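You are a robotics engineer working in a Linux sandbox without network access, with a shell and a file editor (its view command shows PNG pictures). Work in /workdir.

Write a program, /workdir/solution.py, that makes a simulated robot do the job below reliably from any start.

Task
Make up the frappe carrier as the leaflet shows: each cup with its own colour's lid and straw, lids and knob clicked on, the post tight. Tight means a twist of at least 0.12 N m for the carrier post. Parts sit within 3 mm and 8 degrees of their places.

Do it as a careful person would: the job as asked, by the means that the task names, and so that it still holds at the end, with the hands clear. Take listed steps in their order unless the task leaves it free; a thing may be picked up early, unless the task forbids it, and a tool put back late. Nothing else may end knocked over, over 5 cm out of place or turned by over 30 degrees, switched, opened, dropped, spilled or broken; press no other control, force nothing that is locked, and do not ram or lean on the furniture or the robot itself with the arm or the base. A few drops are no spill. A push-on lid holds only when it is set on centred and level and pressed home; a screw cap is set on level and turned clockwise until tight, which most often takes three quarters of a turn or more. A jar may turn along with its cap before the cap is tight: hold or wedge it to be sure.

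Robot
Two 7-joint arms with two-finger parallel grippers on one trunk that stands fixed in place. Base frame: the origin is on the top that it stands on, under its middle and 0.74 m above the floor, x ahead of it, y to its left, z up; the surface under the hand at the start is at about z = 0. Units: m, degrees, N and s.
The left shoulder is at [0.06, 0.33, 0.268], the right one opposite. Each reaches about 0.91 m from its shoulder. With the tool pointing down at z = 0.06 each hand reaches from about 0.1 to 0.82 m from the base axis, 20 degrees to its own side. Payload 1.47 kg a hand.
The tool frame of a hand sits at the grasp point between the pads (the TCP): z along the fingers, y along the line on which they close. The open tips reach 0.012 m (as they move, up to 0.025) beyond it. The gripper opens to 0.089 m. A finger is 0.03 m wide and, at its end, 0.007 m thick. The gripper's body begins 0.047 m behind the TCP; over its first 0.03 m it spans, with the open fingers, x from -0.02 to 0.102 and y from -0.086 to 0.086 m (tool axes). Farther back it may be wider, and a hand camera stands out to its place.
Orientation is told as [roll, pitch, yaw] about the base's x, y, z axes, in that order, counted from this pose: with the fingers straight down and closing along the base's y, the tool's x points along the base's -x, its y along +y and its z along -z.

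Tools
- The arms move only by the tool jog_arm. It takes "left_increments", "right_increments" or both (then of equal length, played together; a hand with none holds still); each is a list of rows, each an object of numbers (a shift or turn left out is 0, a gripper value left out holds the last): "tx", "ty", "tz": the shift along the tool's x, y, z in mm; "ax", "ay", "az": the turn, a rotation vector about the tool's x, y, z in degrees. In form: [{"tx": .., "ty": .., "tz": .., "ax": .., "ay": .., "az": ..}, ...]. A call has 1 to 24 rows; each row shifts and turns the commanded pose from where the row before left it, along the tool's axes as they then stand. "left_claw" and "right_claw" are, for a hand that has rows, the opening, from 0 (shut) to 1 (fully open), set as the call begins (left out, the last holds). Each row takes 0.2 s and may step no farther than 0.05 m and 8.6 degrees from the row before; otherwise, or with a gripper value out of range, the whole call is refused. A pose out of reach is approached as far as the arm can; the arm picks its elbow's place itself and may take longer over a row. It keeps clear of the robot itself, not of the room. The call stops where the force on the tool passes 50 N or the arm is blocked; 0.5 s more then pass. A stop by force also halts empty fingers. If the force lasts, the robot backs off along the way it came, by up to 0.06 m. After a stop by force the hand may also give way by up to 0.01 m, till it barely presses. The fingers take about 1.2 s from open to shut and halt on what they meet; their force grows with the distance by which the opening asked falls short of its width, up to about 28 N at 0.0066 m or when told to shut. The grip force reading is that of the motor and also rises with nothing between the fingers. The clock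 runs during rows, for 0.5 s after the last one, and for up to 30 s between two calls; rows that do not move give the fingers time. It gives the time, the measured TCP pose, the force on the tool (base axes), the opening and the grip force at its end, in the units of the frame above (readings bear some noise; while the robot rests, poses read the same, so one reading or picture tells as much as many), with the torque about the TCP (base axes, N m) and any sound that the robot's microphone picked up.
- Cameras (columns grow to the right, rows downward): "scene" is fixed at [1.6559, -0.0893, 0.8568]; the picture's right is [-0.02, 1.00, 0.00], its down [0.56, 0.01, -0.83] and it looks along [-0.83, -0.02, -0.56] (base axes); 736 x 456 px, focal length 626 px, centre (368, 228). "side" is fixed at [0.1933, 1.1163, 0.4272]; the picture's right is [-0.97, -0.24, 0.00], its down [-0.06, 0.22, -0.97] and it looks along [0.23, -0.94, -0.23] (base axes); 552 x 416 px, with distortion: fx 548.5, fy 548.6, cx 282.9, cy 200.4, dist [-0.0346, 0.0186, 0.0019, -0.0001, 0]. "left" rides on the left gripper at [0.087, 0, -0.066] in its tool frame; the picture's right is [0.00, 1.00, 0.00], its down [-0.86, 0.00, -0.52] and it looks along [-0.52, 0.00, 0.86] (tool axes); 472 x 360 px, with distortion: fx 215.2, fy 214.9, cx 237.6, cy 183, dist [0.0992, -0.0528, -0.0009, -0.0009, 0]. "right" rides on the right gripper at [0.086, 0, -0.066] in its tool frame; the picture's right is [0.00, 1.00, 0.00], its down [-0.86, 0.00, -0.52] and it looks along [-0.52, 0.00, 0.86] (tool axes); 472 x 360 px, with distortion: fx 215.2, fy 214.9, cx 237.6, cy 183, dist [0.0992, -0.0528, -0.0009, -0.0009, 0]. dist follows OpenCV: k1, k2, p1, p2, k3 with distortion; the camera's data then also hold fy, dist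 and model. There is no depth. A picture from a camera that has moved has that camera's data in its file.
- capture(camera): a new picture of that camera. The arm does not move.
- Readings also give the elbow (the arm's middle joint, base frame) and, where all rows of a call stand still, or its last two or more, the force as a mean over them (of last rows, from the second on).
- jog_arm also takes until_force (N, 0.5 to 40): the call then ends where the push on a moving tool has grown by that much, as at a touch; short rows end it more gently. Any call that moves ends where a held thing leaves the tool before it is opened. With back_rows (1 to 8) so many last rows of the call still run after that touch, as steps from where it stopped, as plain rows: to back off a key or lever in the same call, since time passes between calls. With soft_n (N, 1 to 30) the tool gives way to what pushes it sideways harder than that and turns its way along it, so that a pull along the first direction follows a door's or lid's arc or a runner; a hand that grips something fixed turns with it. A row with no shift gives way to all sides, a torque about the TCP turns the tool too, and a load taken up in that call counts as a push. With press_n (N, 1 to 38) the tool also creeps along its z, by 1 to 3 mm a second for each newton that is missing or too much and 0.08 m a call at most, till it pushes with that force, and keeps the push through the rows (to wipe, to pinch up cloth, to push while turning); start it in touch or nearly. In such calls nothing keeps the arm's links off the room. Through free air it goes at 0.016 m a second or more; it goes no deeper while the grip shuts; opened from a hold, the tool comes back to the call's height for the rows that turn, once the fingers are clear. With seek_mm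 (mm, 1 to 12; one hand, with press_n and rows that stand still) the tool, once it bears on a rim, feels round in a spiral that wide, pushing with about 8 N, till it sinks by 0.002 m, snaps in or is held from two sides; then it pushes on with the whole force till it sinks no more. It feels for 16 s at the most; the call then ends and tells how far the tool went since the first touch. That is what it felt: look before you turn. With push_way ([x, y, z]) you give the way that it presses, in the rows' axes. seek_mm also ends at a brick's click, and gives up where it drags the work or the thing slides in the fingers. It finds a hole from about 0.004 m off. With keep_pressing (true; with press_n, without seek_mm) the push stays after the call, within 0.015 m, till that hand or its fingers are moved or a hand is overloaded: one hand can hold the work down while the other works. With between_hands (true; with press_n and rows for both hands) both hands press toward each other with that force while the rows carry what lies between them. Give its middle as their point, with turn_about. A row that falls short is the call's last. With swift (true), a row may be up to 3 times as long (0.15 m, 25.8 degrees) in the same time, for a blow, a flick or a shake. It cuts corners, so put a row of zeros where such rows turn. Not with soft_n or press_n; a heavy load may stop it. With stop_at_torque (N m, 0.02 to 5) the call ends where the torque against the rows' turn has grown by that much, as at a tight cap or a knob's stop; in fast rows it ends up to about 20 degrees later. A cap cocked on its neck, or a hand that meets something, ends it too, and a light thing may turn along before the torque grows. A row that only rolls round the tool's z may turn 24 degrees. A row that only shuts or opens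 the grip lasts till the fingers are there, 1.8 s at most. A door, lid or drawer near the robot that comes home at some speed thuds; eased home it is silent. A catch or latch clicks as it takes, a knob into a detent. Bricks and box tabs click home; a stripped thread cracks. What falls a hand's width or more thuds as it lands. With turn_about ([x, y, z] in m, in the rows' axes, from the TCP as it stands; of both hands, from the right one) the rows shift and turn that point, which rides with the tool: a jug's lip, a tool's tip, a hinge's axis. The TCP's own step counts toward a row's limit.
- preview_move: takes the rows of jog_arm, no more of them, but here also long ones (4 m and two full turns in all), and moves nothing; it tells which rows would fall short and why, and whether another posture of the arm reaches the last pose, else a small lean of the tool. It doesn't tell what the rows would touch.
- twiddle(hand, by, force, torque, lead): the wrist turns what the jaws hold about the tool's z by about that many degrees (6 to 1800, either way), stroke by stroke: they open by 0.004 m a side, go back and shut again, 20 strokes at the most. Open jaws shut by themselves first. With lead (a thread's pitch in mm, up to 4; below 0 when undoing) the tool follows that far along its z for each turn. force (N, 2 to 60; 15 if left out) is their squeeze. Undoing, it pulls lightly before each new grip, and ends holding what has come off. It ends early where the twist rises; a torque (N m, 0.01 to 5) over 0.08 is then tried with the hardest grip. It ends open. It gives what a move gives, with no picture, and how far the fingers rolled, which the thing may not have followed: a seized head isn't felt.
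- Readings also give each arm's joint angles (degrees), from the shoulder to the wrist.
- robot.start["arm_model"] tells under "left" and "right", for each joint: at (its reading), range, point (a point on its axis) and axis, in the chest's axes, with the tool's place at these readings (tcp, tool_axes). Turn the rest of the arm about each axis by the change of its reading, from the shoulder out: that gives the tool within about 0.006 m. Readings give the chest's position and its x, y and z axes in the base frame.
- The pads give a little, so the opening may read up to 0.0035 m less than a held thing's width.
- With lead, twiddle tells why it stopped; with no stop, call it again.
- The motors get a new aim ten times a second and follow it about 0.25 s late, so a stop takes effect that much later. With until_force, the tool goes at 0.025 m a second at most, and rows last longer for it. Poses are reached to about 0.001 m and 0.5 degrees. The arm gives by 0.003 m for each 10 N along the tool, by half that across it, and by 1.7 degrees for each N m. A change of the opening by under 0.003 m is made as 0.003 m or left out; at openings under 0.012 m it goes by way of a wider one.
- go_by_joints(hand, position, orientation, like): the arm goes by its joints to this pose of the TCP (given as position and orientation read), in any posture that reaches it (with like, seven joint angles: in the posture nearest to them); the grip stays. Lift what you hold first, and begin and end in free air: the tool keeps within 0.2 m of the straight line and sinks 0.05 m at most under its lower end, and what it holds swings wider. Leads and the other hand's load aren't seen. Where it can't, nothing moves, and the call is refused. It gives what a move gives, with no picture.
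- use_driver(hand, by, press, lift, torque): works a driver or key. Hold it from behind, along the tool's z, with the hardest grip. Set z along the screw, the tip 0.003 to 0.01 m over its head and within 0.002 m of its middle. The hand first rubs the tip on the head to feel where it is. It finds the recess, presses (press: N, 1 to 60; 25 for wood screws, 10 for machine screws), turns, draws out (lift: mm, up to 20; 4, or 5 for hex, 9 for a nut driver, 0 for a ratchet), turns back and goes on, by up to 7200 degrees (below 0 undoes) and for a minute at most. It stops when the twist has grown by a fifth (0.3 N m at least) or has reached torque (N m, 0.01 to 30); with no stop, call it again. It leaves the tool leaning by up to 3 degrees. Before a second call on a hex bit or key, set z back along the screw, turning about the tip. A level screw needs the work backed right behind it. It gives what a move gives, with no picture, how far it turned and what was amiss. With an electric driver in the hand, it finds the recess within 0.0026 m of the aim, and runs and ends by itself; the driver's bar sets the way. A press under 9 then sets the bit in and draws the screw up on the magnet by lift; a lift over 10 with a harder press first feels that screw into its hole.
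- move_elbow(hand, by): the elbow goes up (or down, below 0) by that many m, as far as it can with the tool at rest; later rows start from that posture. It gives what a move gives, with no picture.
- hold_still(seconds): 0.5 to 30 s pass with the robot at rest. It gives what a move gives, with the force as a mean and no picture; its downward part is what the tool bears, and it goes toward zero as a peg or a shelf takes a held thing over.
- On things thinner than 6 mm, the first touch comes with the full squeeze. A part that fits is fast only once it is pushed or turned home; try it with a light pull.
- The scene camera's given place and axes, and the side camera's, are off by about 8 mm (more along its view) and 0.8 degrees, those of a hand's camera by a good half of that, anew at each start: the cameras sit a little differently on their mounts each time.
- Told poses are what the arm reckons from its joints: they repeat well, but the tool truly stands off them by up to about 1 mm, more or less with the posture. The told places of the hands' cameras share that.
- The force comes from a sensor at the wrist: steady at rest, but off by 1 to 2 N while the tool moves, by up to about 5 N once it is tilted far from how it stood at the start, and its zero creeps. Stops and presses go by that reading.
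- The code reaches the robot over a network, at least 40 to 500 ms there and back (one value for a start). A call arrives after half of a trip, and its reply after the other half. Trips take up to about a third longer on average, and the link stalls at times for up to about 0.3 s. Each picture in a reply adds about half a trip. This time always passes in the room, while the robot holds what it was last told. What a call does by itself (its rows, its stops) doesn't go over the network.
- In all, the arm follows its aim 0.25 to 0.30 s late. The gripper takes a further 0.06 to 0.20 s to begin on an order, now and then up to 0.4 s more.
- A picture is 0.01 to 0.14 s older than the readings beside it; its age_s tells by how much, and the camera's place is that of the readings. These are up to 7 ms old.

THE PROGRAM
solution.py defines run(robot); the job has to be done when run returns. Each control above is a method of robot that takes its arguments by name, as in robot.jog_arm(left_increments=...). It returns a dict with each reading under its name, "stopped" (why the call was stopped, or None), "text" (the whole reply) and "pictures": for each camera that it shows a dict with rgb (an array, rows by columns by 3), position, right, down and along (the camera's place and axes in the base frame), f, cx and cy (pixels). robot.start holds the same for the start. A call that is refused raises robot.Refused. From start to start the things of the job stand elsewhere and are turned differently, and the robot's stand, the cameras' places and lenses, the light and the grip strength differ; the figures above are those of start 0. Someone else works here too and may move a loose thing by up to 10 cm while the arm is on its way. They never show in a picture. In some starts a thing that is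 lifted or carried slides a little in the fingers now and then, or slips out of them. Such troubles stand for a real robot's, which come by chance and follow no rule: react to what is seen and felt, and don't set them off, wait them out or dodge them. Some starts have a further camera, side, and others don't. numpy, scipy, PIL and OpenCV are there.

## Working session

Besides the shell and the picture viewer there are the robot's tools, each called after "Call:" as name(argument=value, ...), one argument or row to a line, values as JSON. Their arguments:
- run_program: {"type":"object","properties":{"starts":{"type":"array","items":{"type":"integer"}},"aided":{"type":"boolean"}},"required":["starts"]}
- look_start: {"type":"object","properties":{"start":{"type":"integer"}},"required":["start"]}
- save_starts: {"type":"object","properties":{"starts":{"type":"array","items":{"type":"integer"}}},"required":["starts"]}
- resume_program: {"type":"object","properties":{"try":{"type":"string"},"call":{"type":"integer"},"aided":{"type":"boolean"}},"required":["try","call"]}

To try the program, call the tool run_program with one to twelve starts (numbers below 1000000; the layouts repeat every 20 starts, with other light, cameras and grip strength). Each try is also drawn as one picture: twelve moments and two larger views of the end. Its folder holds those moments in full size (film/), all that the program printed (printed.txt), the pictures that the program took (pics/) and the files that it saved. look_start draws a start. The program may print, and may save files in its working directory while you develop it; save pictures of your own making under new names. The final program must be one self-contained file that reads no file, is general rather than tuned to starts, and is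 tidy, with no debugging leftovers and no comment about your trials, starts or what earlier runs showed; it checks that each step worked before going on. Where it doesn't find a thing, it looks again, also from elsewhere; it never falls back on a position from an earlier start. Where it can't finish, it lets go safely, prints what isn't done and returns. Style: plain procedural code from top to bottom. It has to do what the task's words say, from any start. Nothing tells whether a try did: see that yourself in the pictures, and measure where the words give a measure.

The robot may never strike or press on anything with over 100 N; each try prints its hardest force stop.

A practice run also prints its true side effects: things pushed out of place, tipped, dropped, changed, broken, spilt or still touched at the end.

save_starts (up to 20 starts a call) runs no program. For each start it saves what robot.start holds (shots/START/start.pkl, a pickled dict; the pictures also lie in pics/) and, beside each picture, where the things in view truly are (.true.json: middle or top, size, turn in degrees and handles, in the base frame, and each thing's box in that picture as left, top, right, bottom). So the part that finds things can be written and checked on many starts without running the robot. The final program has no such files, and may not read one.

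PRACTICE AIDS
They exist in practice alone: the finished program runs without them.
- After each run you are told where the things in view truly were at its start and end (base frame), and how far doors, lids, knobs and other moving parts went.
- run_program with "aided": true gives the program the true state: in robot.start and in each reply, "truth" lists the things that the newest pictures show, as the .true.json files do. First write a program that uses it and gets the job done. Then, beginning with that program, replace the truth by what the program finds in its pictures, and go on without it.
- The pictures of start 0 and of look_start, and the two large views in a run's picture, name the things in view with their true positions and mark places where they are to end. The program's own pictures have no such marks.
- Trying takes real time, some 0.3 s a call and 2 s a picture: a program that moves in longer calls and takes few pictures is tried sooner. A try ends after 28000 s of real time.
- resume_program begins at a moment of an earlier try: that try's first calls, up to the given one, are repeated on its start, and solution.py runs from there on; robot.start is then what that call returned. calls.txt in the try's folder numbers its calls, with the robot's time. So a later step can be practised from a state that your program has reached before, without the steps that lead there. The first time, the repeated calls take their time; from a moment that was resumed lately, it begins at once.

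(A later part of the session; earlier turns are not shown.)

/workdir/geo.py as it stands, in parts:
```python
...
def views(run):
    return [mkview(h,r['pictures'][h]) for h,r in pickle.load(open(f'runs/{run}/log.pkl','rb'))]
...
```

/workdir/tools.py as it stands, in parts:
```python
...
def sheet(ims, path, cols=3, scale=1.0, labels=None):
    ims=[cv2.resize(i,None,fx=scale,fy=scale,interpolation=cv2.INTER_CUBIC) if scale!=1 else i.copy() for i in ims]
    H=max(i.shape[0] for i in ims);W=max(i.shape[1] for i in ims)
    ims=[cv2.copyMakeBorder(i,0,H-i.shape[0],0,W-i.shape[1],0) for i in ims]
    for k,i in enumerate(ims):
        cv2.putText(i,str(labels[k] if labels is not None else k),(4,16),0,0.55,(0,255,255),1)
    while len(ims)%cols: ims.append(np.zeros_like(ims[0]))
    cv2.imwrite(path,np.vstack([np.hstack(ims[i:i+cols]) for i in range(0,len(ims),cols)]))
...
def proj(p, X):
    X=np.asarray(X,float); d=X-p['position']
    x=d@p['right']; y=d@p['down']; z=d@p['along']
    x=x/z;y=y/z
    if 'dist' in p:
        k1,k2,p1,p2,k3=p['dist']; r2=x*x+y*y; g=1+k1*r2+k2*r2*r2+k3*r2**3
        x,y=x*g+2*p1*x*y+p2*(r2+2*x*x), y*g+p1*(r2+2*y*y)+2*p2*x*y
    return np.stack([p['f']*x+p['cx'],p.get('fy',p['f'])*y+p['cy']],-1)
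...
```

View /workdir/tmp/a.png

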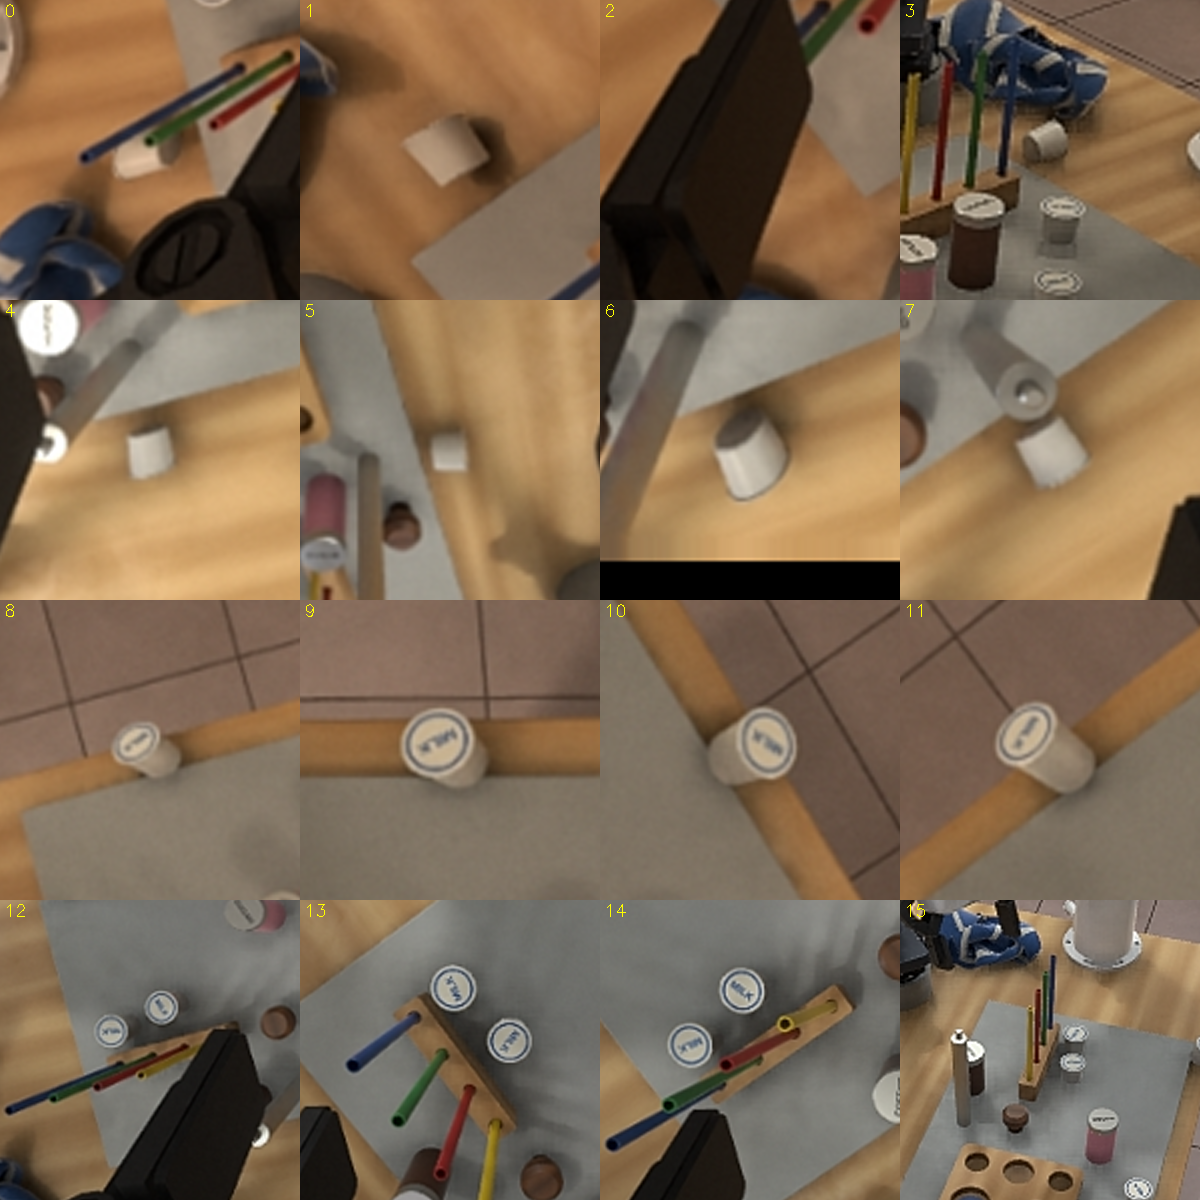

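```bash
mkdir -p /workdir/src && cd /workdir/src && cat > a_kit.py <<'E'
"""Makes up the frappe carrier: post, knob, milk pots, tins, cups, lids and straws, in the leaflet's order.

Every part is a known solid of revolution. It is found by matching its outline and colour in the
hand camera's pictures, and it is looked at again before it is gripped, before it is put in, and after.
Lengths are in metres and in the base frame unless a comment says otherwise.
"""
import functools

import cv2
import numpy as np
from scipy.spatial.transform import Rotation

UP = np.array([0.0, 0.0, 1.0])
COLOURS = ('red', 'yellow', 'green', 'blue')

# Ranges of hue, saturation and brightness; the mat counts as neutral and of brightness 1.
PAINTS = {
    'red': ((-6, 8), (0.42, 1.1), (0.15, 4)),
    'yellow': ((43, 56), (0.52, 1.1), (0.15, 4)),
    'green': ((105, 145), (0.22, 1.1), (0.15, 4)),
    'blue': ((210, 235), (0.33, 1.1), (0.15, 4)),
    'pink': ((-28, -8), (0.2, 0.45), (0.5, 1.4)),
    'brown': ((12, 24), (0.2, 0.6), (0.2, 0.9)),
    'wood': ((27, 37), (0.28, 0.58), (0.6, 2)),
    'white': ((-90, 330), (-1, 0.18), (1.1, 4)),
    'grey': ((-90, 330), (-1, 0.28), (0.5, 4)),
}

# Corners of each part's profile: radius, height, how plain that ring is when it is no silhouette,
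# and the paint of the face that begins there ('own' is the part's colour).
PROFILES = {
    'post': [(0, 0, 0, 'own'), (0.01, 0, 0.5, 'own'), (0.01, 0.15, 1, 'own'), (0.004, 0.15, 0.3, None),
             (0.004, 0.162, 0.3, None), (0, 0.162, 0, None)],
    'knob': [(0, 0, 0, 'own'), (0.0105, 0, 0.5, 'own'), (0.0105, 0.014, 0, None), (0.018, 0.018, 0.2, 'own'),
             (0.018, 0.028, 0.2, None), (0.013, 0.033, 0.5, 'own'), (0, 0.033, 0, None)],
    'pot': [(0, 0, 0, 'own'), (0.014, 0, 0.5, 'own'), (0.0165, 0.027, 0, None), (0.0175, 0.028, 1, None),
            (0.0153, 0.028, 0.5, 'white'), (0, 0.028, 0, None)],
    'tin': [(0, 0, 0, 'own'), (0.0185, 0, 0.5, 'own'), (0.0185, 0.057, 0, None), (0.0195, 0.057, 1, None),
            (0.0195, 0.068, 0.7, 'grey'), (0, 0.068, 0, None)],
    'cup': [(0, 0, 0, 'own'), (0.023, 0, 0.5, 'own'), (0.0275, 0.1, 0, None), (0.0257, 0.1, 1, 'own'),
            (0, 0.1, 0, None)],
    'lid': [(0, 0, 0, 'own'), (0.03, 0, 0.3, None), (0.03, 0.009, 0.3, 'own'), (0.0125, 0.009, 0.3, 'own'),
            (0.0125, 0.023, 0.4, None), (0.006, 0.023, 1, None), (0, 0.023, 0, None)],
    'straw': [(0, 0, 0, None), (0.004, 0, 0, 'own'), (0.004, 0.15, 0.5, None), (0, 0.15, 0, None)],
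}
SHAPES = {kind: np.array([row[:2] for row in rows], float) for kind, rows in PROFILES.items()}

# The carrier's own x points to its blue and green end, its y to the red and blue side.
CUP_WELLS = {'red': (-0.046, 0.044), 'yellow': (-0.046, -0.044), 'green': (0.046, -0.044), 'blue': (0.046, 0.044)}
TIN_WELLS = {'brown': (-0.112, 0.0), 'pink': (0.112, 0.0)}
POT_WELLS = [(-0.112, -0.056), (-0.112, 0.056), (0.112, -0.056), (0.112, 0.056)]
WELL_FLOOR = 0.016
# Half length, half width and the height of the top of the flat things.
SLABS = {'mat': (0.44, 0.16, 0.008), 'carrier': (0.14, 0.0825, 0.0275), 'rack': (0.073, 0.012, 0.04)}
# The leaflet: half width, length up its slope, the slope's angle and the height of its foot.
LEAFLET = (0.21, 0.297, np.radians(60), 0.01)

# What is known so far. A thing is a dict: p is the middle of its foot and a its axis
# (for a flat thing, its own x); p is None while it is not known where it is.
things = {}
state = {}


# ---------------------------------------------------------------- geometry

def unit(v):
    return v / np.maximum(np.linalg.norm(v, axis=-1, keepdims=True), 1e-9)


def turned(vector):
    """The rotation matrices of rotation vectors."""
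    vector = np.asarray(vector, float)
    return Rotation.from_rotvec(vector.reshape(-1, 3)).as_matrix().reshape(vector.shape[:-1] + (3, 3))


def level(angle):
    """Level unit vectors with these headings."""
    angle = np.asarray(angle, float)
    return np.stack([np.cos(angle), np.sin(angle), 0 * angle], -1)


def frame(flat):
    return np.stack([flat['a'], np.cross(UP, flat['a']), UP], 1)


def on_carrier(x, y, z):
    return things['carrier']['p'] + frame(things['carrier']) @ [x, y, z]


def size(thing):
    """Greatest radius and height of a part."""
    return SHAPES[thing['kind']].max(0)


def middle(thing):
    return thing['p'] + thing['a'] * size(thing)[1] / 2


def tilt(axis):
    return np.degrees(np.arccos(np.clip(axis[..., 2], -1, 1)))


def parts():
    """The parts whose place is known."""
    return [t for t in things.values() if t['kind'] in SHAPES and t['p'] is not None]


def inside(name, xy):
    """How far points lie inside the outline of a flat thing."""
    slab = things[name]
    local = np.abs((xy[..., :2] - slab['p'][:2]) @ frame(slab)[:2, :2])
    return np.minimum(SLABS[name][0] - local[..., 0], SLABS[name][1] - local[..., 1])


def ground(xy):
    height = np.zeros(xy.shape[:-1])
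    for name in ('mat', 'carrier'):
        if things[name]['p'] is not None:
            height[inside(name, xy) > 0] = SLABS[name][2]
    return height


def rings(shape, axis, count=12):
    """Points round the corners of a profile, from the part's foot; each ring begins at its lowest point."""
    low = unit(np.cross(axis, np.cross(axis, UP + [1e-6, 0, 0])))
    angle = np.arange(count)[:, None] * 2 * np.pi / count
    spokes = np.cos(angle) * low[..., None, :] + np.sin(angle) * np.cross(axis, low)[..., None, :]
    return shape[:, 0, None, None] * spokes[..., None, :, :] + shape[:, 1, None, None] * axis[..., None, None, :]


def rest(thing, xy, axes):
    """The foot points of a thing that rests on the ground with these axes and its middle over these points."""
    if thing['kind'] not in SHAPES:
        return np.column_stack([xy, np.zeros(len(xy))])
    foot = xy - axes[:, :2] * size(thing)[1] / 2
    shape = SHAPES[thing['kind']][1:-1]
    rim = rings(shape, axes, 4).reshape(len(xy), -1, 3)
    return np.column_stack([foot, (ground(foot[:, None] + rim[..., :2]) - rim[..., 2]).max(1)])


def slices(thing):
    """A part as a stack of short pieces, each given by the points of its two rims."""
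    shape = SHAPES[thing['kind']][1:-1]
    pieces = []
    for low, high in zip(shape, shape[1:]):
        count = int(np.ceil((high[1] - low[1]) / 0.02))
        rims = thing['p'] + rings(np.linspace(low, high, count + 1), thing['a'])
        pieces += [rims[i:i + 2].reshape(-1, 3) for i in range(count)]
    return pieces


def slab_corners(name):
    signs = np.array([[1, 1, 1], [1, -1, 1], [-1, -1, 1], [-1, 1, 1]])
    return things[name]['p'] + (signs * SLABS[name]) @ frame(things[name]).T


def on_leaflet(across, up):
    """Points of the leaflet's face in its own frame."""
    across, up = np.broadcast_arrays(across, up)
    return np.stack([across, up * np.cos(LEAFLET[2]), LEAFLET[3] + up * np.sin(LEAFLET[2])], -1)


def finger_reach(gap):
    """How far the finger tips reach beyond the TCP at this opening."""
    return np.sqrt(0.055 ** 2 - (gap / 2 - 0.009) ** 2) - 0.03


def finger_boxes(gap):
    """Both fingers as boxes in tool axes: tips, middles, knuckles."""
    end, y = finger_reach(gap), gap / 2
    boxes = [[(-0.015, y, end - 0.018), (0.015, y + 0.008, end)],
             [(-0.015, y, end - 0.042), (0.015, y + 0.017, end - 0.018)],
             [(-0.015, y, -0.077), (0.015, y + 0.042, end - 0.042)]]
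    return np.array([np.array(box) * [1, side, 1] for box in boxes for side in (1, -1)])
E
cat > b_see.py <<'E'


# ---------------------------------------------------------------- pictures

def make_view(hand, picture, tool, gap):
    """An undistorted picture with its field of edge directions and the pose that it was taken from."""
    lens = np.array([[picture['f'], 0, picture['cx']], [0, picture.get('fy', picture['f']), picture['cy']], [0, 0, 1]])
    rows, columns = picture['rgb'].shape[:2]
    u, v = cv2.initUndistortRectifyMap(lens, np.array(picture.get('dist', np.zeros(5)), float), None, lens,
                                       (columns, rows), cv2.CV_32FC1)
    image = cv2.remap(picture['rgb'].astype(np.float32), u, v, cv2.INTER_CUBIC, borderMode=cv2.BORDER_REPLICATE)
    image = cv2.GaussianBlur(image, (0, 0), 0.7)
    du, dv = cv2.Sobel(image, -1, 1, 0) / 8, cv2.Sobel(image, -1, 0, 1) / 8
    uu, vv, uv = (du * du).sum(2), (dv * dv).sum(2), (du * dv).sum(2)
    edges = cv2.GaussianBlur(np.stack([uu - vv, 2 * uv], 2) / (uu + vv + 40)[..., None], (0, 0), 0.7)
    return dict(hand=hand, image=image, edges=edges, tool=tool, gap=gap, lens=lens,
                valid=(u > 2) & (v > 2) & (u < columns - 3) & (v < rows - 3), eye=np.array(picture['position'], float),
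                axes=np.stack([picture['right'], picture['down'], picture['along']], 1))


def camera(view):
    """The camera's place and axes, corrected for how it sits on its mount."""
    mount = state['mount'][view['hand']]
    return view['eye'] + view['axes'] @ mount[:3], view['axes'] @ turned(mount[3:])


def project(view, points, tangents=None):
    """Pixels of points; with tangents, also the unit normals of the curves there."""
    eye, axes = (part.astype(np.float32) for part in camera(view))
    local = (np.asarray(points, np.float32) - eye) @ axes
    flat = local[..., :2] / np.maximum(local[..., 2:], 0.005)
    pixels = flat * np.diag(view['lens'])[:2].astype(np.float32) + view['lens'][:2, 2].astype(np.float32)
    if tangents is None:
        return pixels
    along = tangents @ axes
    along = along[..., :2] - flat * along[..., 2:]
    return pixels, unit(np.stack([along[..., 1], -along[..., 0]], -1))


def sample(image, pixels, outside=0):
    return cv2.remap(image, np.ascontiguousarray(pixels, np.float32), None, cv2.INTER_LINEAR, borderValue=outside)


def fill(image, pixels, value):
    hull = cv2.convexHull(np.clip(np.round(pixels), -8000, 8000).astype(np.int32))
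    cv2.fillConvexPoly(image, hull, float(value))


def cover(view, thing):
    """For each pixel, the height below which this thing is hidden by the others or by the fingers."""
    pieces = [piece for other in parts() if other is not thing and not other.get('held') for piece in slices(other)]
    pieces += [slab_corners(name) for name in ('carrier', 'rack') if things[name]['p'] is not None and name != thing['kind']]
    pieces.sort(key=lambda piece: piece[:, 2].mean())
    heights = np.full(view['valid'].shape, -0.1, np.float32)
    for piece in pieces:
        fill(heights, project(view, piece), piece[:, 2].mean() - 0.002)
    for piece in (view.get('load', []) if not thing.get('held') else []):
        fill(heights, project(view, piece), 9)
    place, axes = view['tool']
    for low, high in finger_boxes(view['gap']):
        corners = np.stack(np.meshgrid(*zip(low, high)), -1).reshape(-1, 3)
        fill(heights, project(view, place + corners @ axes.T), 9)
    heights[~view['valid']] = 9
    return cv2.dilate(heights, np.ones((5, 5), np.uint8))


# ---------------------------------------------------------------- models of what the camera sees

@functools.lru_cache(None)
def solid_model(kind, count):
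    """About count points on the rings and sides of a part, then a few on its faces for their paint.

    Columns: radius, height, angle, side (for points of a silhouette line), weight, and the normals of two faces.
    """
    shape, rows, paints = SHAPES[kind], [], []
    steps = np.diff(shape, axis=0)
    normals = unit(np.column_stack([steps[:, 1], -steps[:, 0]]))
    spacing = (2 * np.pi * shape[:, 0].sum() + 2 * steps[:, 1].sum()) / count
    for k in range(1, len(shape) - 1):
        n = max(2, round(2 * np.pi * shape[k, 0] / spacing))
        rows += [[*shape[k], (i + 0.5) * 2 * np.pi / n, 0, PROFILES[kind][k][2], *normals[k - 1], *normals[k]] for i in range(n)]
    for k in np.flatnonzero(steps[:, 1] > 0.003):
        n = max(1, round(steps[k, 1] / spacing))
        rows += [[*(shape[k] + steps[k] * (i + 0.5) / n), 0, side, 1, *normals[k], *normals[k]] for i in range(n) for side in (1, -1)]
    for k, row in enumerate(PROFILES[kind]):
        spots = [(0.25, 0.7), (0.45, -0.7), (0.65, 0.5), (0.85, -0.3)] if k < len(steps) and steps[k, 1] else [(0.4, 0.8), (0.4, 2.9), (0.4, 5)]
        for share, angle in (spots if row[3] else []):
            rows.append([*(shape[k] + steps[k] * share), angle, 0, 1, *normals[k], *normals[k]])
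            paints.append(row[3])
    return np.array(rows, np.float32), np.array(paints)


@functools.lru_cache(None)
def flat_model(kind, count):
    """Points and tangents on the edges of a flat thing in its own frame, then points for its paints."""
    if kind == 'leaflet':
        lines = [[(-0.2, s), (0.2, s)] for s in (0.0, 0.097, 0.183, 0.269, 0.297)]
        lines += [[(u, 0.0 if u in (-0.21, 0, 0.21) else 0.097), (u, 0.269)] for u in (-0.21, -0.1, 0, 0.1, 0.21)]
        lines = [on_leaflet(*np.transpose(line)) for line in lines]
        spots = [(on_leaflet(u, s), 'grey') for u in (-0.18, -0.015, 0.18) for s in (0.04, 0.2)]
        spots += [(on_leaflet(0.1 + u, 0.05), 'wood') for u in (-0.04, 0.04)]
    else:
        x, y, z = SLABS[kind]
        lines = [[(x - 0.015, y, z), (0.015 - x, y, z)], [(-x, y - 0.015, z), (-x, 0.015 - y, z)]]
        lines = [np.array(line) * [sign, sign, 1] for line in lines for sign in (1, -1)]
        spots = [((u, v, z), 'grey') for u in (-0.42, -0.2, 0.2, 0.42) for v in (-0.14, 0.14)]
    wells = []
    if kind == 'carrier':
        wells = [(xy, radius) for group, radius in ((CUP_WELLS.values(), 0.0253), (TIN_WELLS.values(), 0.02), (POT_WELLS, 0.0157)) for xy in group]
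        spots = [((u, v, z), 'wood') for u in (-0.083, 0, 0.083) for v in (-0.07, 0.07)]
        spots += [((u + d, v, WELL_FLOOR + 0.002), colour) for colour, (u, v) in CUP_WELLS.items() for d in (-0.006, 0.006)]
    spacing = (sum(np.linalg.norm(b - a) for a, b in lines) + sum(2 * np.pi * radius for _, radius in wells)) / count
    rows = []
    for a, b in lines:
        n = max(1, round(np.linalg.norm(b - a) / spacing))
        rows += [[*(a + (b - a) * (i + 0.5) / n), *unit(b - a)] for i in range(n)]
    for (u, v), radius in wells:
        n = max(2, round(2 * np.pi * radius / spacing))
        rows += [[*([u, v, z] + radius * spoke), *np.cross(spoke, UP)] for spoke in level(np.arange(n) * 2 * np.pi / n)]
    rows += [[*spot, 1, 0, 0] for spot, _ in spots]
    return np.array(rows, np.float32), np.array([paint for _, paint in spots])


def outline(kind, p, a, eye, count):
    """Model points, tangents and weights (0 where unseen) for many poses, and the paints of the last points."""
    p, a = p.astype(np.float32), a.astype(np.float32)
    if kind not in SHAPES:
        rows, paints = flat_model(kind, count)
        axes = np.stack([a, np.cross(UP, a), np.broadcast_to(UP, a.shape)], 1).astype(np.float32)
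        return p[:, None] + rows[:, :3] @ axes, rows[:, 3:] @ axes, np.ones((len(p), len(rows)), np.float32), paints
    rows, paints = solid_model(kind, count)
    r, z, angle, side, plain, r1, z1, r2, z2 = rows.T
    sight = eye.astype(np.float32) - p
    high = np.sum(sight * a, 1, keepdims=True)
    toward = sight - high * a
    far = np.linalg.norm(toward, axis=1, keepdims=True) + 1e-6
    axes = np.stack([toward / far, np.cross(a, toward / far), a], 1)
    graze = (r - z1 * (high - z) / np.maximum(r1, 1e-6)) / far
    cos = np.where(side != 0, np.clip(graze, -1, 1), np.cos(angle))
    sin = np.where(side != 0, side * np.sqrt(1 - cos * cos), np.sin(angle))
    first, second = (nr * (far * cos - r) + nz * (high - z) > 0 for nr, nz in ((r1, z1), (r2, z2)))
    weight = np.where(side != 0, np.abs(graze) < 1, np.where(first & second, plain, first | second))
    for radius, height in SHAPES[kind][1:-1].astype(np.float32):
        share = (height - z) / (high - z + 1e-7)
        beside = (r * cos * (1 - share) + share * far) ** 2 + (r * sin * (1 - share)) ** 2
        weight = weight * ~((share > 1e-4) & (share < 1) & (beside < (radius - 2e-4) ** 2))
    points = np.stack([r * cos, r * sin, z + 0 * cos], 2)
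    tangents = np.where(side[:, None] != 0, np.stack([-z1 * cos, -z1 * sin, r1 + 0 * cos], 2), np.stack([-sin, cos, 0 * cos], 2))
    return p[:, None] + points @ axes, tangents @ axes, weight.astype(np.float32), paints


def has_paint(view, pixels, name):
    """From 0 to 1, how well the colours at these pixels agree with a paint."""
    colours = (sample(view['image'], pixels) + 8) / (state['white'][view['hand']] + 8)
    values = cv2.cvtColor(colours.astype(np.float32), cv2.COLOR_RGB2HSV)
    values[..., 0] = (values[..., 0] + 60) % 360 - 60
    low, high = np.transpose(PAINTS[name])
    return np.clip(1 + np.minimum(values - low, high - values) / (5, 0.08, 0.15), 0, 1).prod(-1)


def rate(thing, p, a, views, covers, count):
    """How well poses of a thing agree with the pictures (up to 1), and how many pictures' worth of it is in sight."""
    edge, seen, sight, paint = np.zeros(len(p)), np.zeros(len(p)), np.zeros(len(p)), {}
    for view, hidden in zip(views, covers):
        pixels = project(view, p)
        margin = 100 if thing['kind'] in SHAPES else 2000
        near = np.flatnonzero(np.all((pixels > -margin) & (pixels < np.add(hidden.shape[::-1], margin)), 1))
        for chunk in np.array_split(near, len(near) * count // 100000 + 1) if len(near) else []:
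            points, tangents, weight, paints = outline(thing['kind'], p[chunk], a[chunk], camera(view)[0], count)
            pixels, normals = project(view, points, tangents)
            shown = weight * (sample(hidden, pixels, 9) < points[..., 2])
            n = points.shape[1] - len(paints)
            field, u, v = sample(view['edges'], pixels[:, :n]), normals[:, :n, 0], normals[:, :n, 1]
            edge[chunk] += np.sum(shown[:, :n] * (field[..., 0] * (u * u - v * v) + field[..., 1] * 2 * u * v), 1)
            seen[chunk] += shown[:, :n].sum(1)
            sight[chunk] += shown[:, :n].sum(1) / (weight[:, :n].sum(1) + 1e-6)
            for name in set(paints):
                columns = n + np.flatnonzero(paints == name)
                agrees = has_paint(view, pixels[:, columns], thing['colour'] if name == 'own' else name)
                totals = paint.setdefault(name, np.zeros((2, len(p))))
                totals[:, chunk] += np.sum(shown[:, columns] * agrees, 1), shown[:, columns].sum(1)
    agreed = sum(good / (every + 0.5) for good, every in paint.values())
    judged = sum(every / (every + 0.5) for _, every in paint.values())
    return ((agreed + 0.02) / (judged + 0.04)) ** 2 * (0.25 + 0.75 * edge / (seen + 0.04 * count)), sight


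def match(thing, views):
    """How well the thing's present pose agrees with the pictures, and how much of it they show."""
    score, sight = rate(thing, thing['p'][None], thing['a'][None], views, [cover(view, thing) for view in views], 100)
    return score[0], sight[0]


def crowded(thing, p, a):
    """Which poses would put a part where another one is."""
    clash = np.zeros(len(p), bool)
    if thing['kind'] in SHAPES:
        centre = p + a * size(thing)[1] / 2
        for other in parts():
            if other is not thing and not other.get('held'):
                way = centre - other['p']
                way -= np.clip(way @ other['a'], 0, size(other)[1])[:, None] * other['a']
                clash |= np.linalg.norm(way, axis=1) < 0.6 * max(size(thing)[0], size(other)[0])
    return clash


def search(thing, views, spots, tipped=False):
    """The best pose of a resting thing, evolved from first guesses with its middle over these spots."""
    random, covers, solid = np.random.default_rng(0), [cover(view, thing) for view in views], thing['kind'] in SHAPES

    def any_axes(n):
        if not solid:
            return level(random.uniform(0, 2 * np.pi, n))
        lean = np.radians(random.choice([0, 20, 40, 60, 75, 85, 85, 90, 90, 120, 160, 180], n) * tipped)[:, None]
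        return np.cos(lean) * UP + np.sin(lean) * level(random.uniform(0, 2 * np.pi, n))

    free = [1, 1, 0] if not solid else [tipped] * 3
    xy, axes = spots, any_axes(len(spots))
    stages = [(300, 1.0), (100, 0.8), (40, 0.6), (20, 0.4), (8, 0.25), (4, 0.15), (1, 0)] if any(free) else [(60, 0.6), (10, 0.3), (1, 0)]
    for stage, (keep, spread) in enumerate(stages):
        p = np.concatenate([rest(thing, xy[i:i + 5000], axes[i:i + 5000]) for i in range(0, len(xy), 5000)])
        scores = rate(thing, p, axes, views, covers, (70 if stage else 30) * (1 if solid else 2))[0] * ~crowded(thing, p, axes)
        order = np.argsort(-scores)[:5000]
        if keep == 1:
            return scores[order[0]], p[order[0]], axes[order[0]]
        cells = np.round(np.column_stack([xy[order] / 0.01, axes[order] * 2]) / spread)
        best = order[np.sort(np.unique(cells, axis=0, return_index=True)[1])[:keep]]
        brood = max(12, 600 // keep)
        noise = random.normal(size=(len(best) * brood, 5)) * spread * random.uniform(0.2, 1.5, (len(best) * brood, 1))
        noise[::brood] = 0
        xy = np.repeat(xy[best], brood, 0) + noise[:, :2] * (0.005 if solid else 0.012)
        axes = unit(np.repeat(axes[best], brood, 0) + noise[:, 2:] * free * (0.2 if solid else 0.08))
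        if tipped and spread > 0.5:
            axes[1::3] = any_axes(len(axes[1::3]))


def edge_offsets(thing, view, hidden, reach):
    """How far the picture's edges lie from the outline (pixels), their weights, and how a shift of each point changes that."""
    eye, axes = camera(view)
    points, tangents, weight, paints = outline(thing['kind'], thing['p'][None], thing['a'][None], eye, 200 if thing['kind'] in SHAPES else 400)
    points, tangents, weight = (values[0, :-len(paints)] for values in (points, tangents, weight))
    pixels, normals = project(view, points, tangents)
    steps = np.arange(-reach - 1, reach + 1.01, 0.5)
    strip = sample(view['image'], pixels[:, None] + steps[:, None] * normals[:, None])
    change, steps = strip[:, 2:] - strip[:, :-2], steps[2:-2]
    # The carrier's top is brighter and redder than its wells, its sides and the mat.
    strength = np.maximum(0, change @ [-0.9, -0.3, 0.2]) if thing['kind'] == 'carrier' else np.linalg.norm(change, axis=2)
    before, here, after = strength[:, :-2], strength[:, 1:-1], strength[:, 2:]
    peaks = here * (here >= before) * (here >= after)
    best = np.arange(len(points)), np.argmax(np.sqrt(peaks) * np.exp(-0.8 * (steps / reach) ** 2), 1)
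    offsets = steps[best[1]] + 0.25 * (before - after)[best] / np.minimum((before - 2 * here + after)[best], -1e-6)
    weight = weight * (sample(hidden, pixels[None], 9)[0] < points[:, 2]) * np.clip((peaks[best] - 3) / 9, 0, 1)
    local = (points - eye) @ axes
    depth = np.maximum(local[:, 2:], 0.005)
    slope = np.column_stack([normals, -np.sum(normals * local[:, :2] / depth, 1)]) * view['lens'][0, 0] / depth
    return points, offsets * (weight > 0), weight, slope @ axes.T


def fit(thing, views, play, reaches=(3, 2, 1.5, 1.5), axes=np.eye(3), pivot=None, mount=False):
    """Pulls the thing's outline onto the edges in the pictures; with mount, the camera's seat is fitted too.

    play is how far the thing may be off: along the axes, then round them (radians) about the pivot.
    """
    pivot = thing['p'] if pivot is None else pivot
    stiffness = 1 / np.r_[play, [0.006] * 3 + [0.008] * 3 if mount else []] ** 2
    moved = np.r_[np.zeros(6), state['mount'][views[0]['hand']] if mount else []]
    for reach in reaches:
        rows, offsets, weights = [], [], []
        for view in views:
            points, offset, weight, slope = edge_offsets(thing, view, cover(view, thing), reach)
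            eye, seat = camera(view)
            columns = [slope @ axes, np.cross(points - pivot, slope) @ axes]
            rows.append(np.hstack(columns + ([-slope @ seat, -np.cross(points - eye, slope) @ seat] if mount else [])))
            offsets.append(offset)
            weights.append(weight)
        rows, offsets, weights = np.vstack(rows), np.concatenate(offsets), np.concatenate(weights)
        step = np.zeros(len(moved))
        for width in (reach, reach / 2, reach / 3, reach / 3):
            weighted = rows.T * 0.5 * weights / (1 + ((offsets - rows @ step) / width) ** 2)
            step = np.linalg.solve(weighted @ rows + np.diag(stiffness), weighted @ offsets - stiffness * moved)
        moved += step
        turn = turned(axes @ step[3:6])
        thing['p'], thing['a'] = pivot + axes @ step[:3] + turn @ (thing['p'] - pivot), turn @ thing['a']
        pivot = pivot + axes @ step[:3]
        if mount:
            state['mount'][views[0]['hand']] = moved[6:].copy()


def spots_round(centre, radius, step):
    grid = np.mgrid[-radius:radius:step, -radius:radius:step].reshape(2, -1).T
    return centre[:2] + grid[np.linalg.norm(grid, axis=1) <= radius]


def list_things():
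    things.clear()
    names = [(kind, kind, 'grey') for kind in ('carrier', 'mat', 'leaflet', 'rack')]
    names += [(f'{colour} {kind}', kind, colour) for kind in ('cup', 'lid', 'straw') for colour in COLOURS]
    names += [('sugar tin', 'tin', 'pink'), ('coffee tin', 'tin', 'brown'), ('knob', 'knob', 'brown'), ('post', 'post', 'grey')]
    names += [(f'milk pot {n}', 'pot', 'grey') for n in range(1, 5)]
    for name, kind, colour in names:
        things[name] = dict(name=name, kind=kind, colour=colour, p=None, a=UP)
E
cd .. && cat > dev.py <<'E'
import sys,glob,pickle,time,types,json
sys.path.insert(0,'/workdir')
import numpy as np, cv2
from tools import sheet,truth,start
np.set_printoptions(precision=4,suppress=True,linewidth=200)
def build():
    return ''.join(open(f).read() for f in sorted(glob.glob('/workdir/src/[a-z]_*.py')))
def load():
    src=build(); open('/workdir/tmp/built.py','w').write(src)
    M=types.ModuleType('main'); exec(compile(src,'/workdir/tmp/built.py','exec'),M.__dict__); return M
def tool_of(M,pic):
    C=np.stack([pic['right'],pic['down'],pic['along']],1)
    s,c=np.sin(np.radians(31)),np.cos(np.radians(31))
    Ct=np.array([[0,1,0],[-c,0,-s],[-s,0,c]]).T
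    R=C@Ct.T
    return np.array(pic['position'])-R@[0.086,0,-0.066],R
def survey_views(M,run):
    return [M.make_view(h,r['pictures'][h],tool_of(M,r['pictures'][h]),0.0887) for h,r in pickle.load(open(f'/workdir/runs/{run}/log.pkl','rb')) if h=='right']
def draw(M,view,ths,sc=2,cov=None):
    o=cv2.resize(np.clip(view['image'][:,:,::-1]*1.2,0,255).astype(np.uint8),None,fx=sc,fy=sc,interpolation=cv2.INTER_CUBIC)
    for t in ths:
        if t['p'] is None or t['kind']=='rack': continue
        X,T,w,paints=M.outline(t['kind'],t['p'][None],t['a'][None],M.camera(view)[0],120 if t['kind'] in M.SHAPES else 300)
        uv=M.project(view,X); hid=M.sample(M.cover(view,t),uv,9)[0]<X[0,:,2]
        for (x,y),k,h in zip(uv[0,:-len(paints)],w[0],hid):
            if k>0 and abs(x)<2000 and abs(y)<2000: cv2.circle(o,(int(round((x+0.5)*sc-0.5)),int(round((y+0.5)*sc-0.5))),1 if sc>2 else 0,(0,255,0) if h else (255,0,255),-1)
    if cov is not None:
        m=cv2.resize((M.cover(view,cov)>5).astype(np.uint8),None,fx=sc,fy=sc); o[cv2.morphologyEx(m,cv2.MORPH_GRADIENT,np.ones((2,2)))>0]=(0,255,255)
    return o
def true_for(M,t,T):
    key={'cup':t['colour']+' frappe cup','straw':t['colour']+' drinking straw','pot':'milk portion pot','tin':t['name'],'knob':'carrying knob','post':'carrier post'}.get(t['kind'])
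    c=[x for x in T if x['name']==key]
    if not c or t['p'] is None: return None
    return min(c,key=lambda x:np.linalg.norm(x['centre']-M.middle(t)))
E
cat > tmp/t2.py <<'E'
import sys; sys.path.insert(0,'/workdir')
from dev import *
M=load(); CAL=pickle.load(open('tmp/cal.pkl','rb')); ims=[]
FL=[0.02,0.02,1e-5,1e-5,1e-5,0.1]
for s in map(int,sys.argv[1:]):
    run=f'006_start{s}'; V=survey_views(M,run); M.list_things(); M.state.update(mount={'right':np.zeros(6)},white={'right':np.array([133,122,110.])})
    t0=time.time(); c=M.things['carrier']
    sc,c['p'],c['a']=M.search(c,V[:1],np.tile(M.spots_round(np.array([0.47,-0.1]),0.3,0.01),(10,1)))
    t1=time.time(); use=[V[i] for i in (0,4,5,6)]
    M.fit(c,use,FL,(10,8,6,4,3,2,2,1.5),mount=True)
    m=M.state['mount']['right']
    print(s,round(sc,2),c['p'],CAL[run][6:8],(m[:3]*1000).round(1),np.degrees(m[3:]).round(2),np.round(M.match(c,use),2),round(t1-t0,1),round(time.time()-t1,1))
    for n,sp in (('mat',np.tile(M.spots_round(c['p'],0.06,0.01),(30,1))),('leaflet',np.tile(M.spots_round(c['p'],0.6,0.02),(10,1)))):
        t0=time.time(); t=M.things[n]; sc,t['p'],t['a']=M.search(t,V[:2],sp); M.fit(t,V,FL); print('   ',n,round(sc,2),(t['p']-c['p'])@M.frame(c),np.degrees(np.arctan2(t['a'][1],t['a'][0])).round(1),np.round(M.match(t,V),2),round(time.time()-t0,1))
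    ims+=[draw(M,V[i],M.things.values(),2,c) for i in (1,5)]
sheet(ims[:4],'tmp/a.png',2)
E
python3 tmp/t2.py 1 13 2 4 5 6 7 8 12 15 18 19
```

```text
1 0.81 [ 0.4349 -0.0983 -0.    ] [ 0.4354 -0.102 ] [ 2.8  7.3 -9.2] [-0.43 -0.17  0.07] [0.2  3.73] 1.1 0.2
    mat 0.39 [ 0.0165 -0.0051  0.    ] -45.5 [0.23 5.43] 1.1
    leaflet 0.62 [-0.1284 -0.3954  0.    ] -45.4 [0.12 0.55] 2.2
13 0.85 [ 0.5054 -0.1002 -0.    ] [ 0.5044 -0.1022] [-1.3  7.6 -9.8] [-0.14 -0.4   0.03] [0.34 3.99] 1.0 0.2
    mat 0.49 [ 0.0123 -0.0024  0.    ] -45.0 [0.39 5.45] 1.1
    leaflet 0.69 [-0.0976  0.5838  0.    ] 139.0 [0.7  0.15] 2.0
2 0.83 [ 0.5062 -0.0995 -0.    ] [ 0.5056 -0.1023] [-5.6  6.6 -8. ] [-0.37 -0.24  0.01] [0.28 3.99] 1.0 0.2
    mat 0.47 [ 0.0135 -0.0271  0.    ] 135.1 [0.21 5.4 ] 1.0
    leaflet 0.53 [-0.3988 -0.2384  0.    ] -45.3 [0.09 0.59] 2.0
4 0.83 [ 0.4716 -0.1184 -0.    ] [ 0.4712 -0.137 ] [ 3.   1.2 -4.9] [-0.22  0.33  0.01] [0.11 3.95] 1.1 0.2
    mat 0.57 [-0.0181 -0.002  -0.    ] -45.0 [0.39 5.46] 1.0
    leaflet 0.54 [0.3008 0.3522 0.    ] -53.5 [0.43 0.11] 1.9
5 0.78 [ 0.4711 -0.1359 -0.    ] [ 0.4697 -0.138 ] [-6.9  8.1 -4.3] [-0.13 -0.09 -0.06] [0.16 3.83] 1.1 0.2
    mat 0.41 [ 0.0036 -0.0045 -0.    ] 134.5 [0.26 5.31] 0.8
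    leaflet 0.56 [-0.4795  0.2943  0.    ] 140.7 [0.12 0.26] 1.8
6 0.86 [ 0.5111 -0.0991 -0.    ] [ 0.5051 -0.1023] [ -1.4   3.2 -24.2] [-0.31 -0.08 -0.02] [0.47 3.98] 1.1 0.2
    mat 0.44 [ 0.0425 -0.0099  0.    ] 135.2 [0.23 5.55] 1.0
    leaflet 0.54 [0.3969 0.4539 0.    ] -132.9 [0.23 0.32] 1.6
7 0.86 [ 0.5063 -0.0991 -0.    ] [ 0.5063 -0.1023] [ 0.7  8.3 -4.7] [-0.05 -0.19  0.05] [0.33 4.  ] 1.1 0.2
    mat 0.47 [-0.0045 -0.0061  0.    ] 134.7 [0.4  5.37] 1.0
    leaflet 0.55 [-0.0301  0.5683  0.    ] 143.8 [0.46 0.21] 1.7
8 0.86 [ 0.4741 -0.1379 -0.    ] [ 0.4705 -0.1394] [ 0.7  7.6 -1.3] [-0.09 -0.78  0.02] [0.31 3.88] 0.8 0.2
    mat 0.41 [-0.0231 -0.0039  0.    ] -44.2 [0.29 5.04] 0.9
    leaflet 0.55 [-0.4842  0.2563  0.    ] 135.8 [0.11 0.33] 1.8
12 0.86 [ 0.5035 -0.0974 -0.    ] [ 0.5047 -0.1028] [ -3.3   5.8 -15.8] [-0.31 -0.12 -0.02] [0.4  3.97] 0.9 0.2
    mat 0.38 [-0.0191 -0.019  -0.    ] 135.3 [0.25 5.4 ] 0.9
    leaflet 0.56 [-0.2541  0.4729  0.    ] -58.9 [0.53 0.67] 2.0
15 0.8 [ 0.5133 -0.0966 -0.    ] [ 0.5059 -0.1021] [-0.5 10.6 -7.2] [-0.07 -0.17  0.03] [0.46 4.  ] 1.0 0.2
    mat 0.51 [-0.0086 -0.0099  0.    ] 135.1 [0.37 5.3 ] 0.9
    leaflet 0.57 [0.5409 0.0559 0.    ] 141.9 [0.3  0.74] 1.6
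18 0.84 [ 0.4415 -0.0973 -0.    ] [ 0.4346 -0.102 ] [ -0.6   7.8 -11. ] [ 0.38 -0.19  0.03] [0.46 3.72] 0.8 0.2
    mat 0.49 [-0.0053 -0.0085  0.    ] -44.8 [0.41 5.4 ] 0.9
    leaflet 0.58 [-0.3436  0.4383  0.    ] -49.0 [0.47 0.57] 1.9
19 0.83 [ 0.4341 -0.0989 -0.    ] [ 0.4355 -0.1035] [-1.9  9.1 -1. ] [-0.64 -0.11  0.06] [0.2  3.67] 0.8 0.1
    mat 0.34 [ 0.0028 -0.0271  0.    ] -45.0 [0.15 5.42] 0.8
    leaflet 0.59 [-0.214  -0.3912  0.    ] -45.3 [0.13 0.44] 1.8
```

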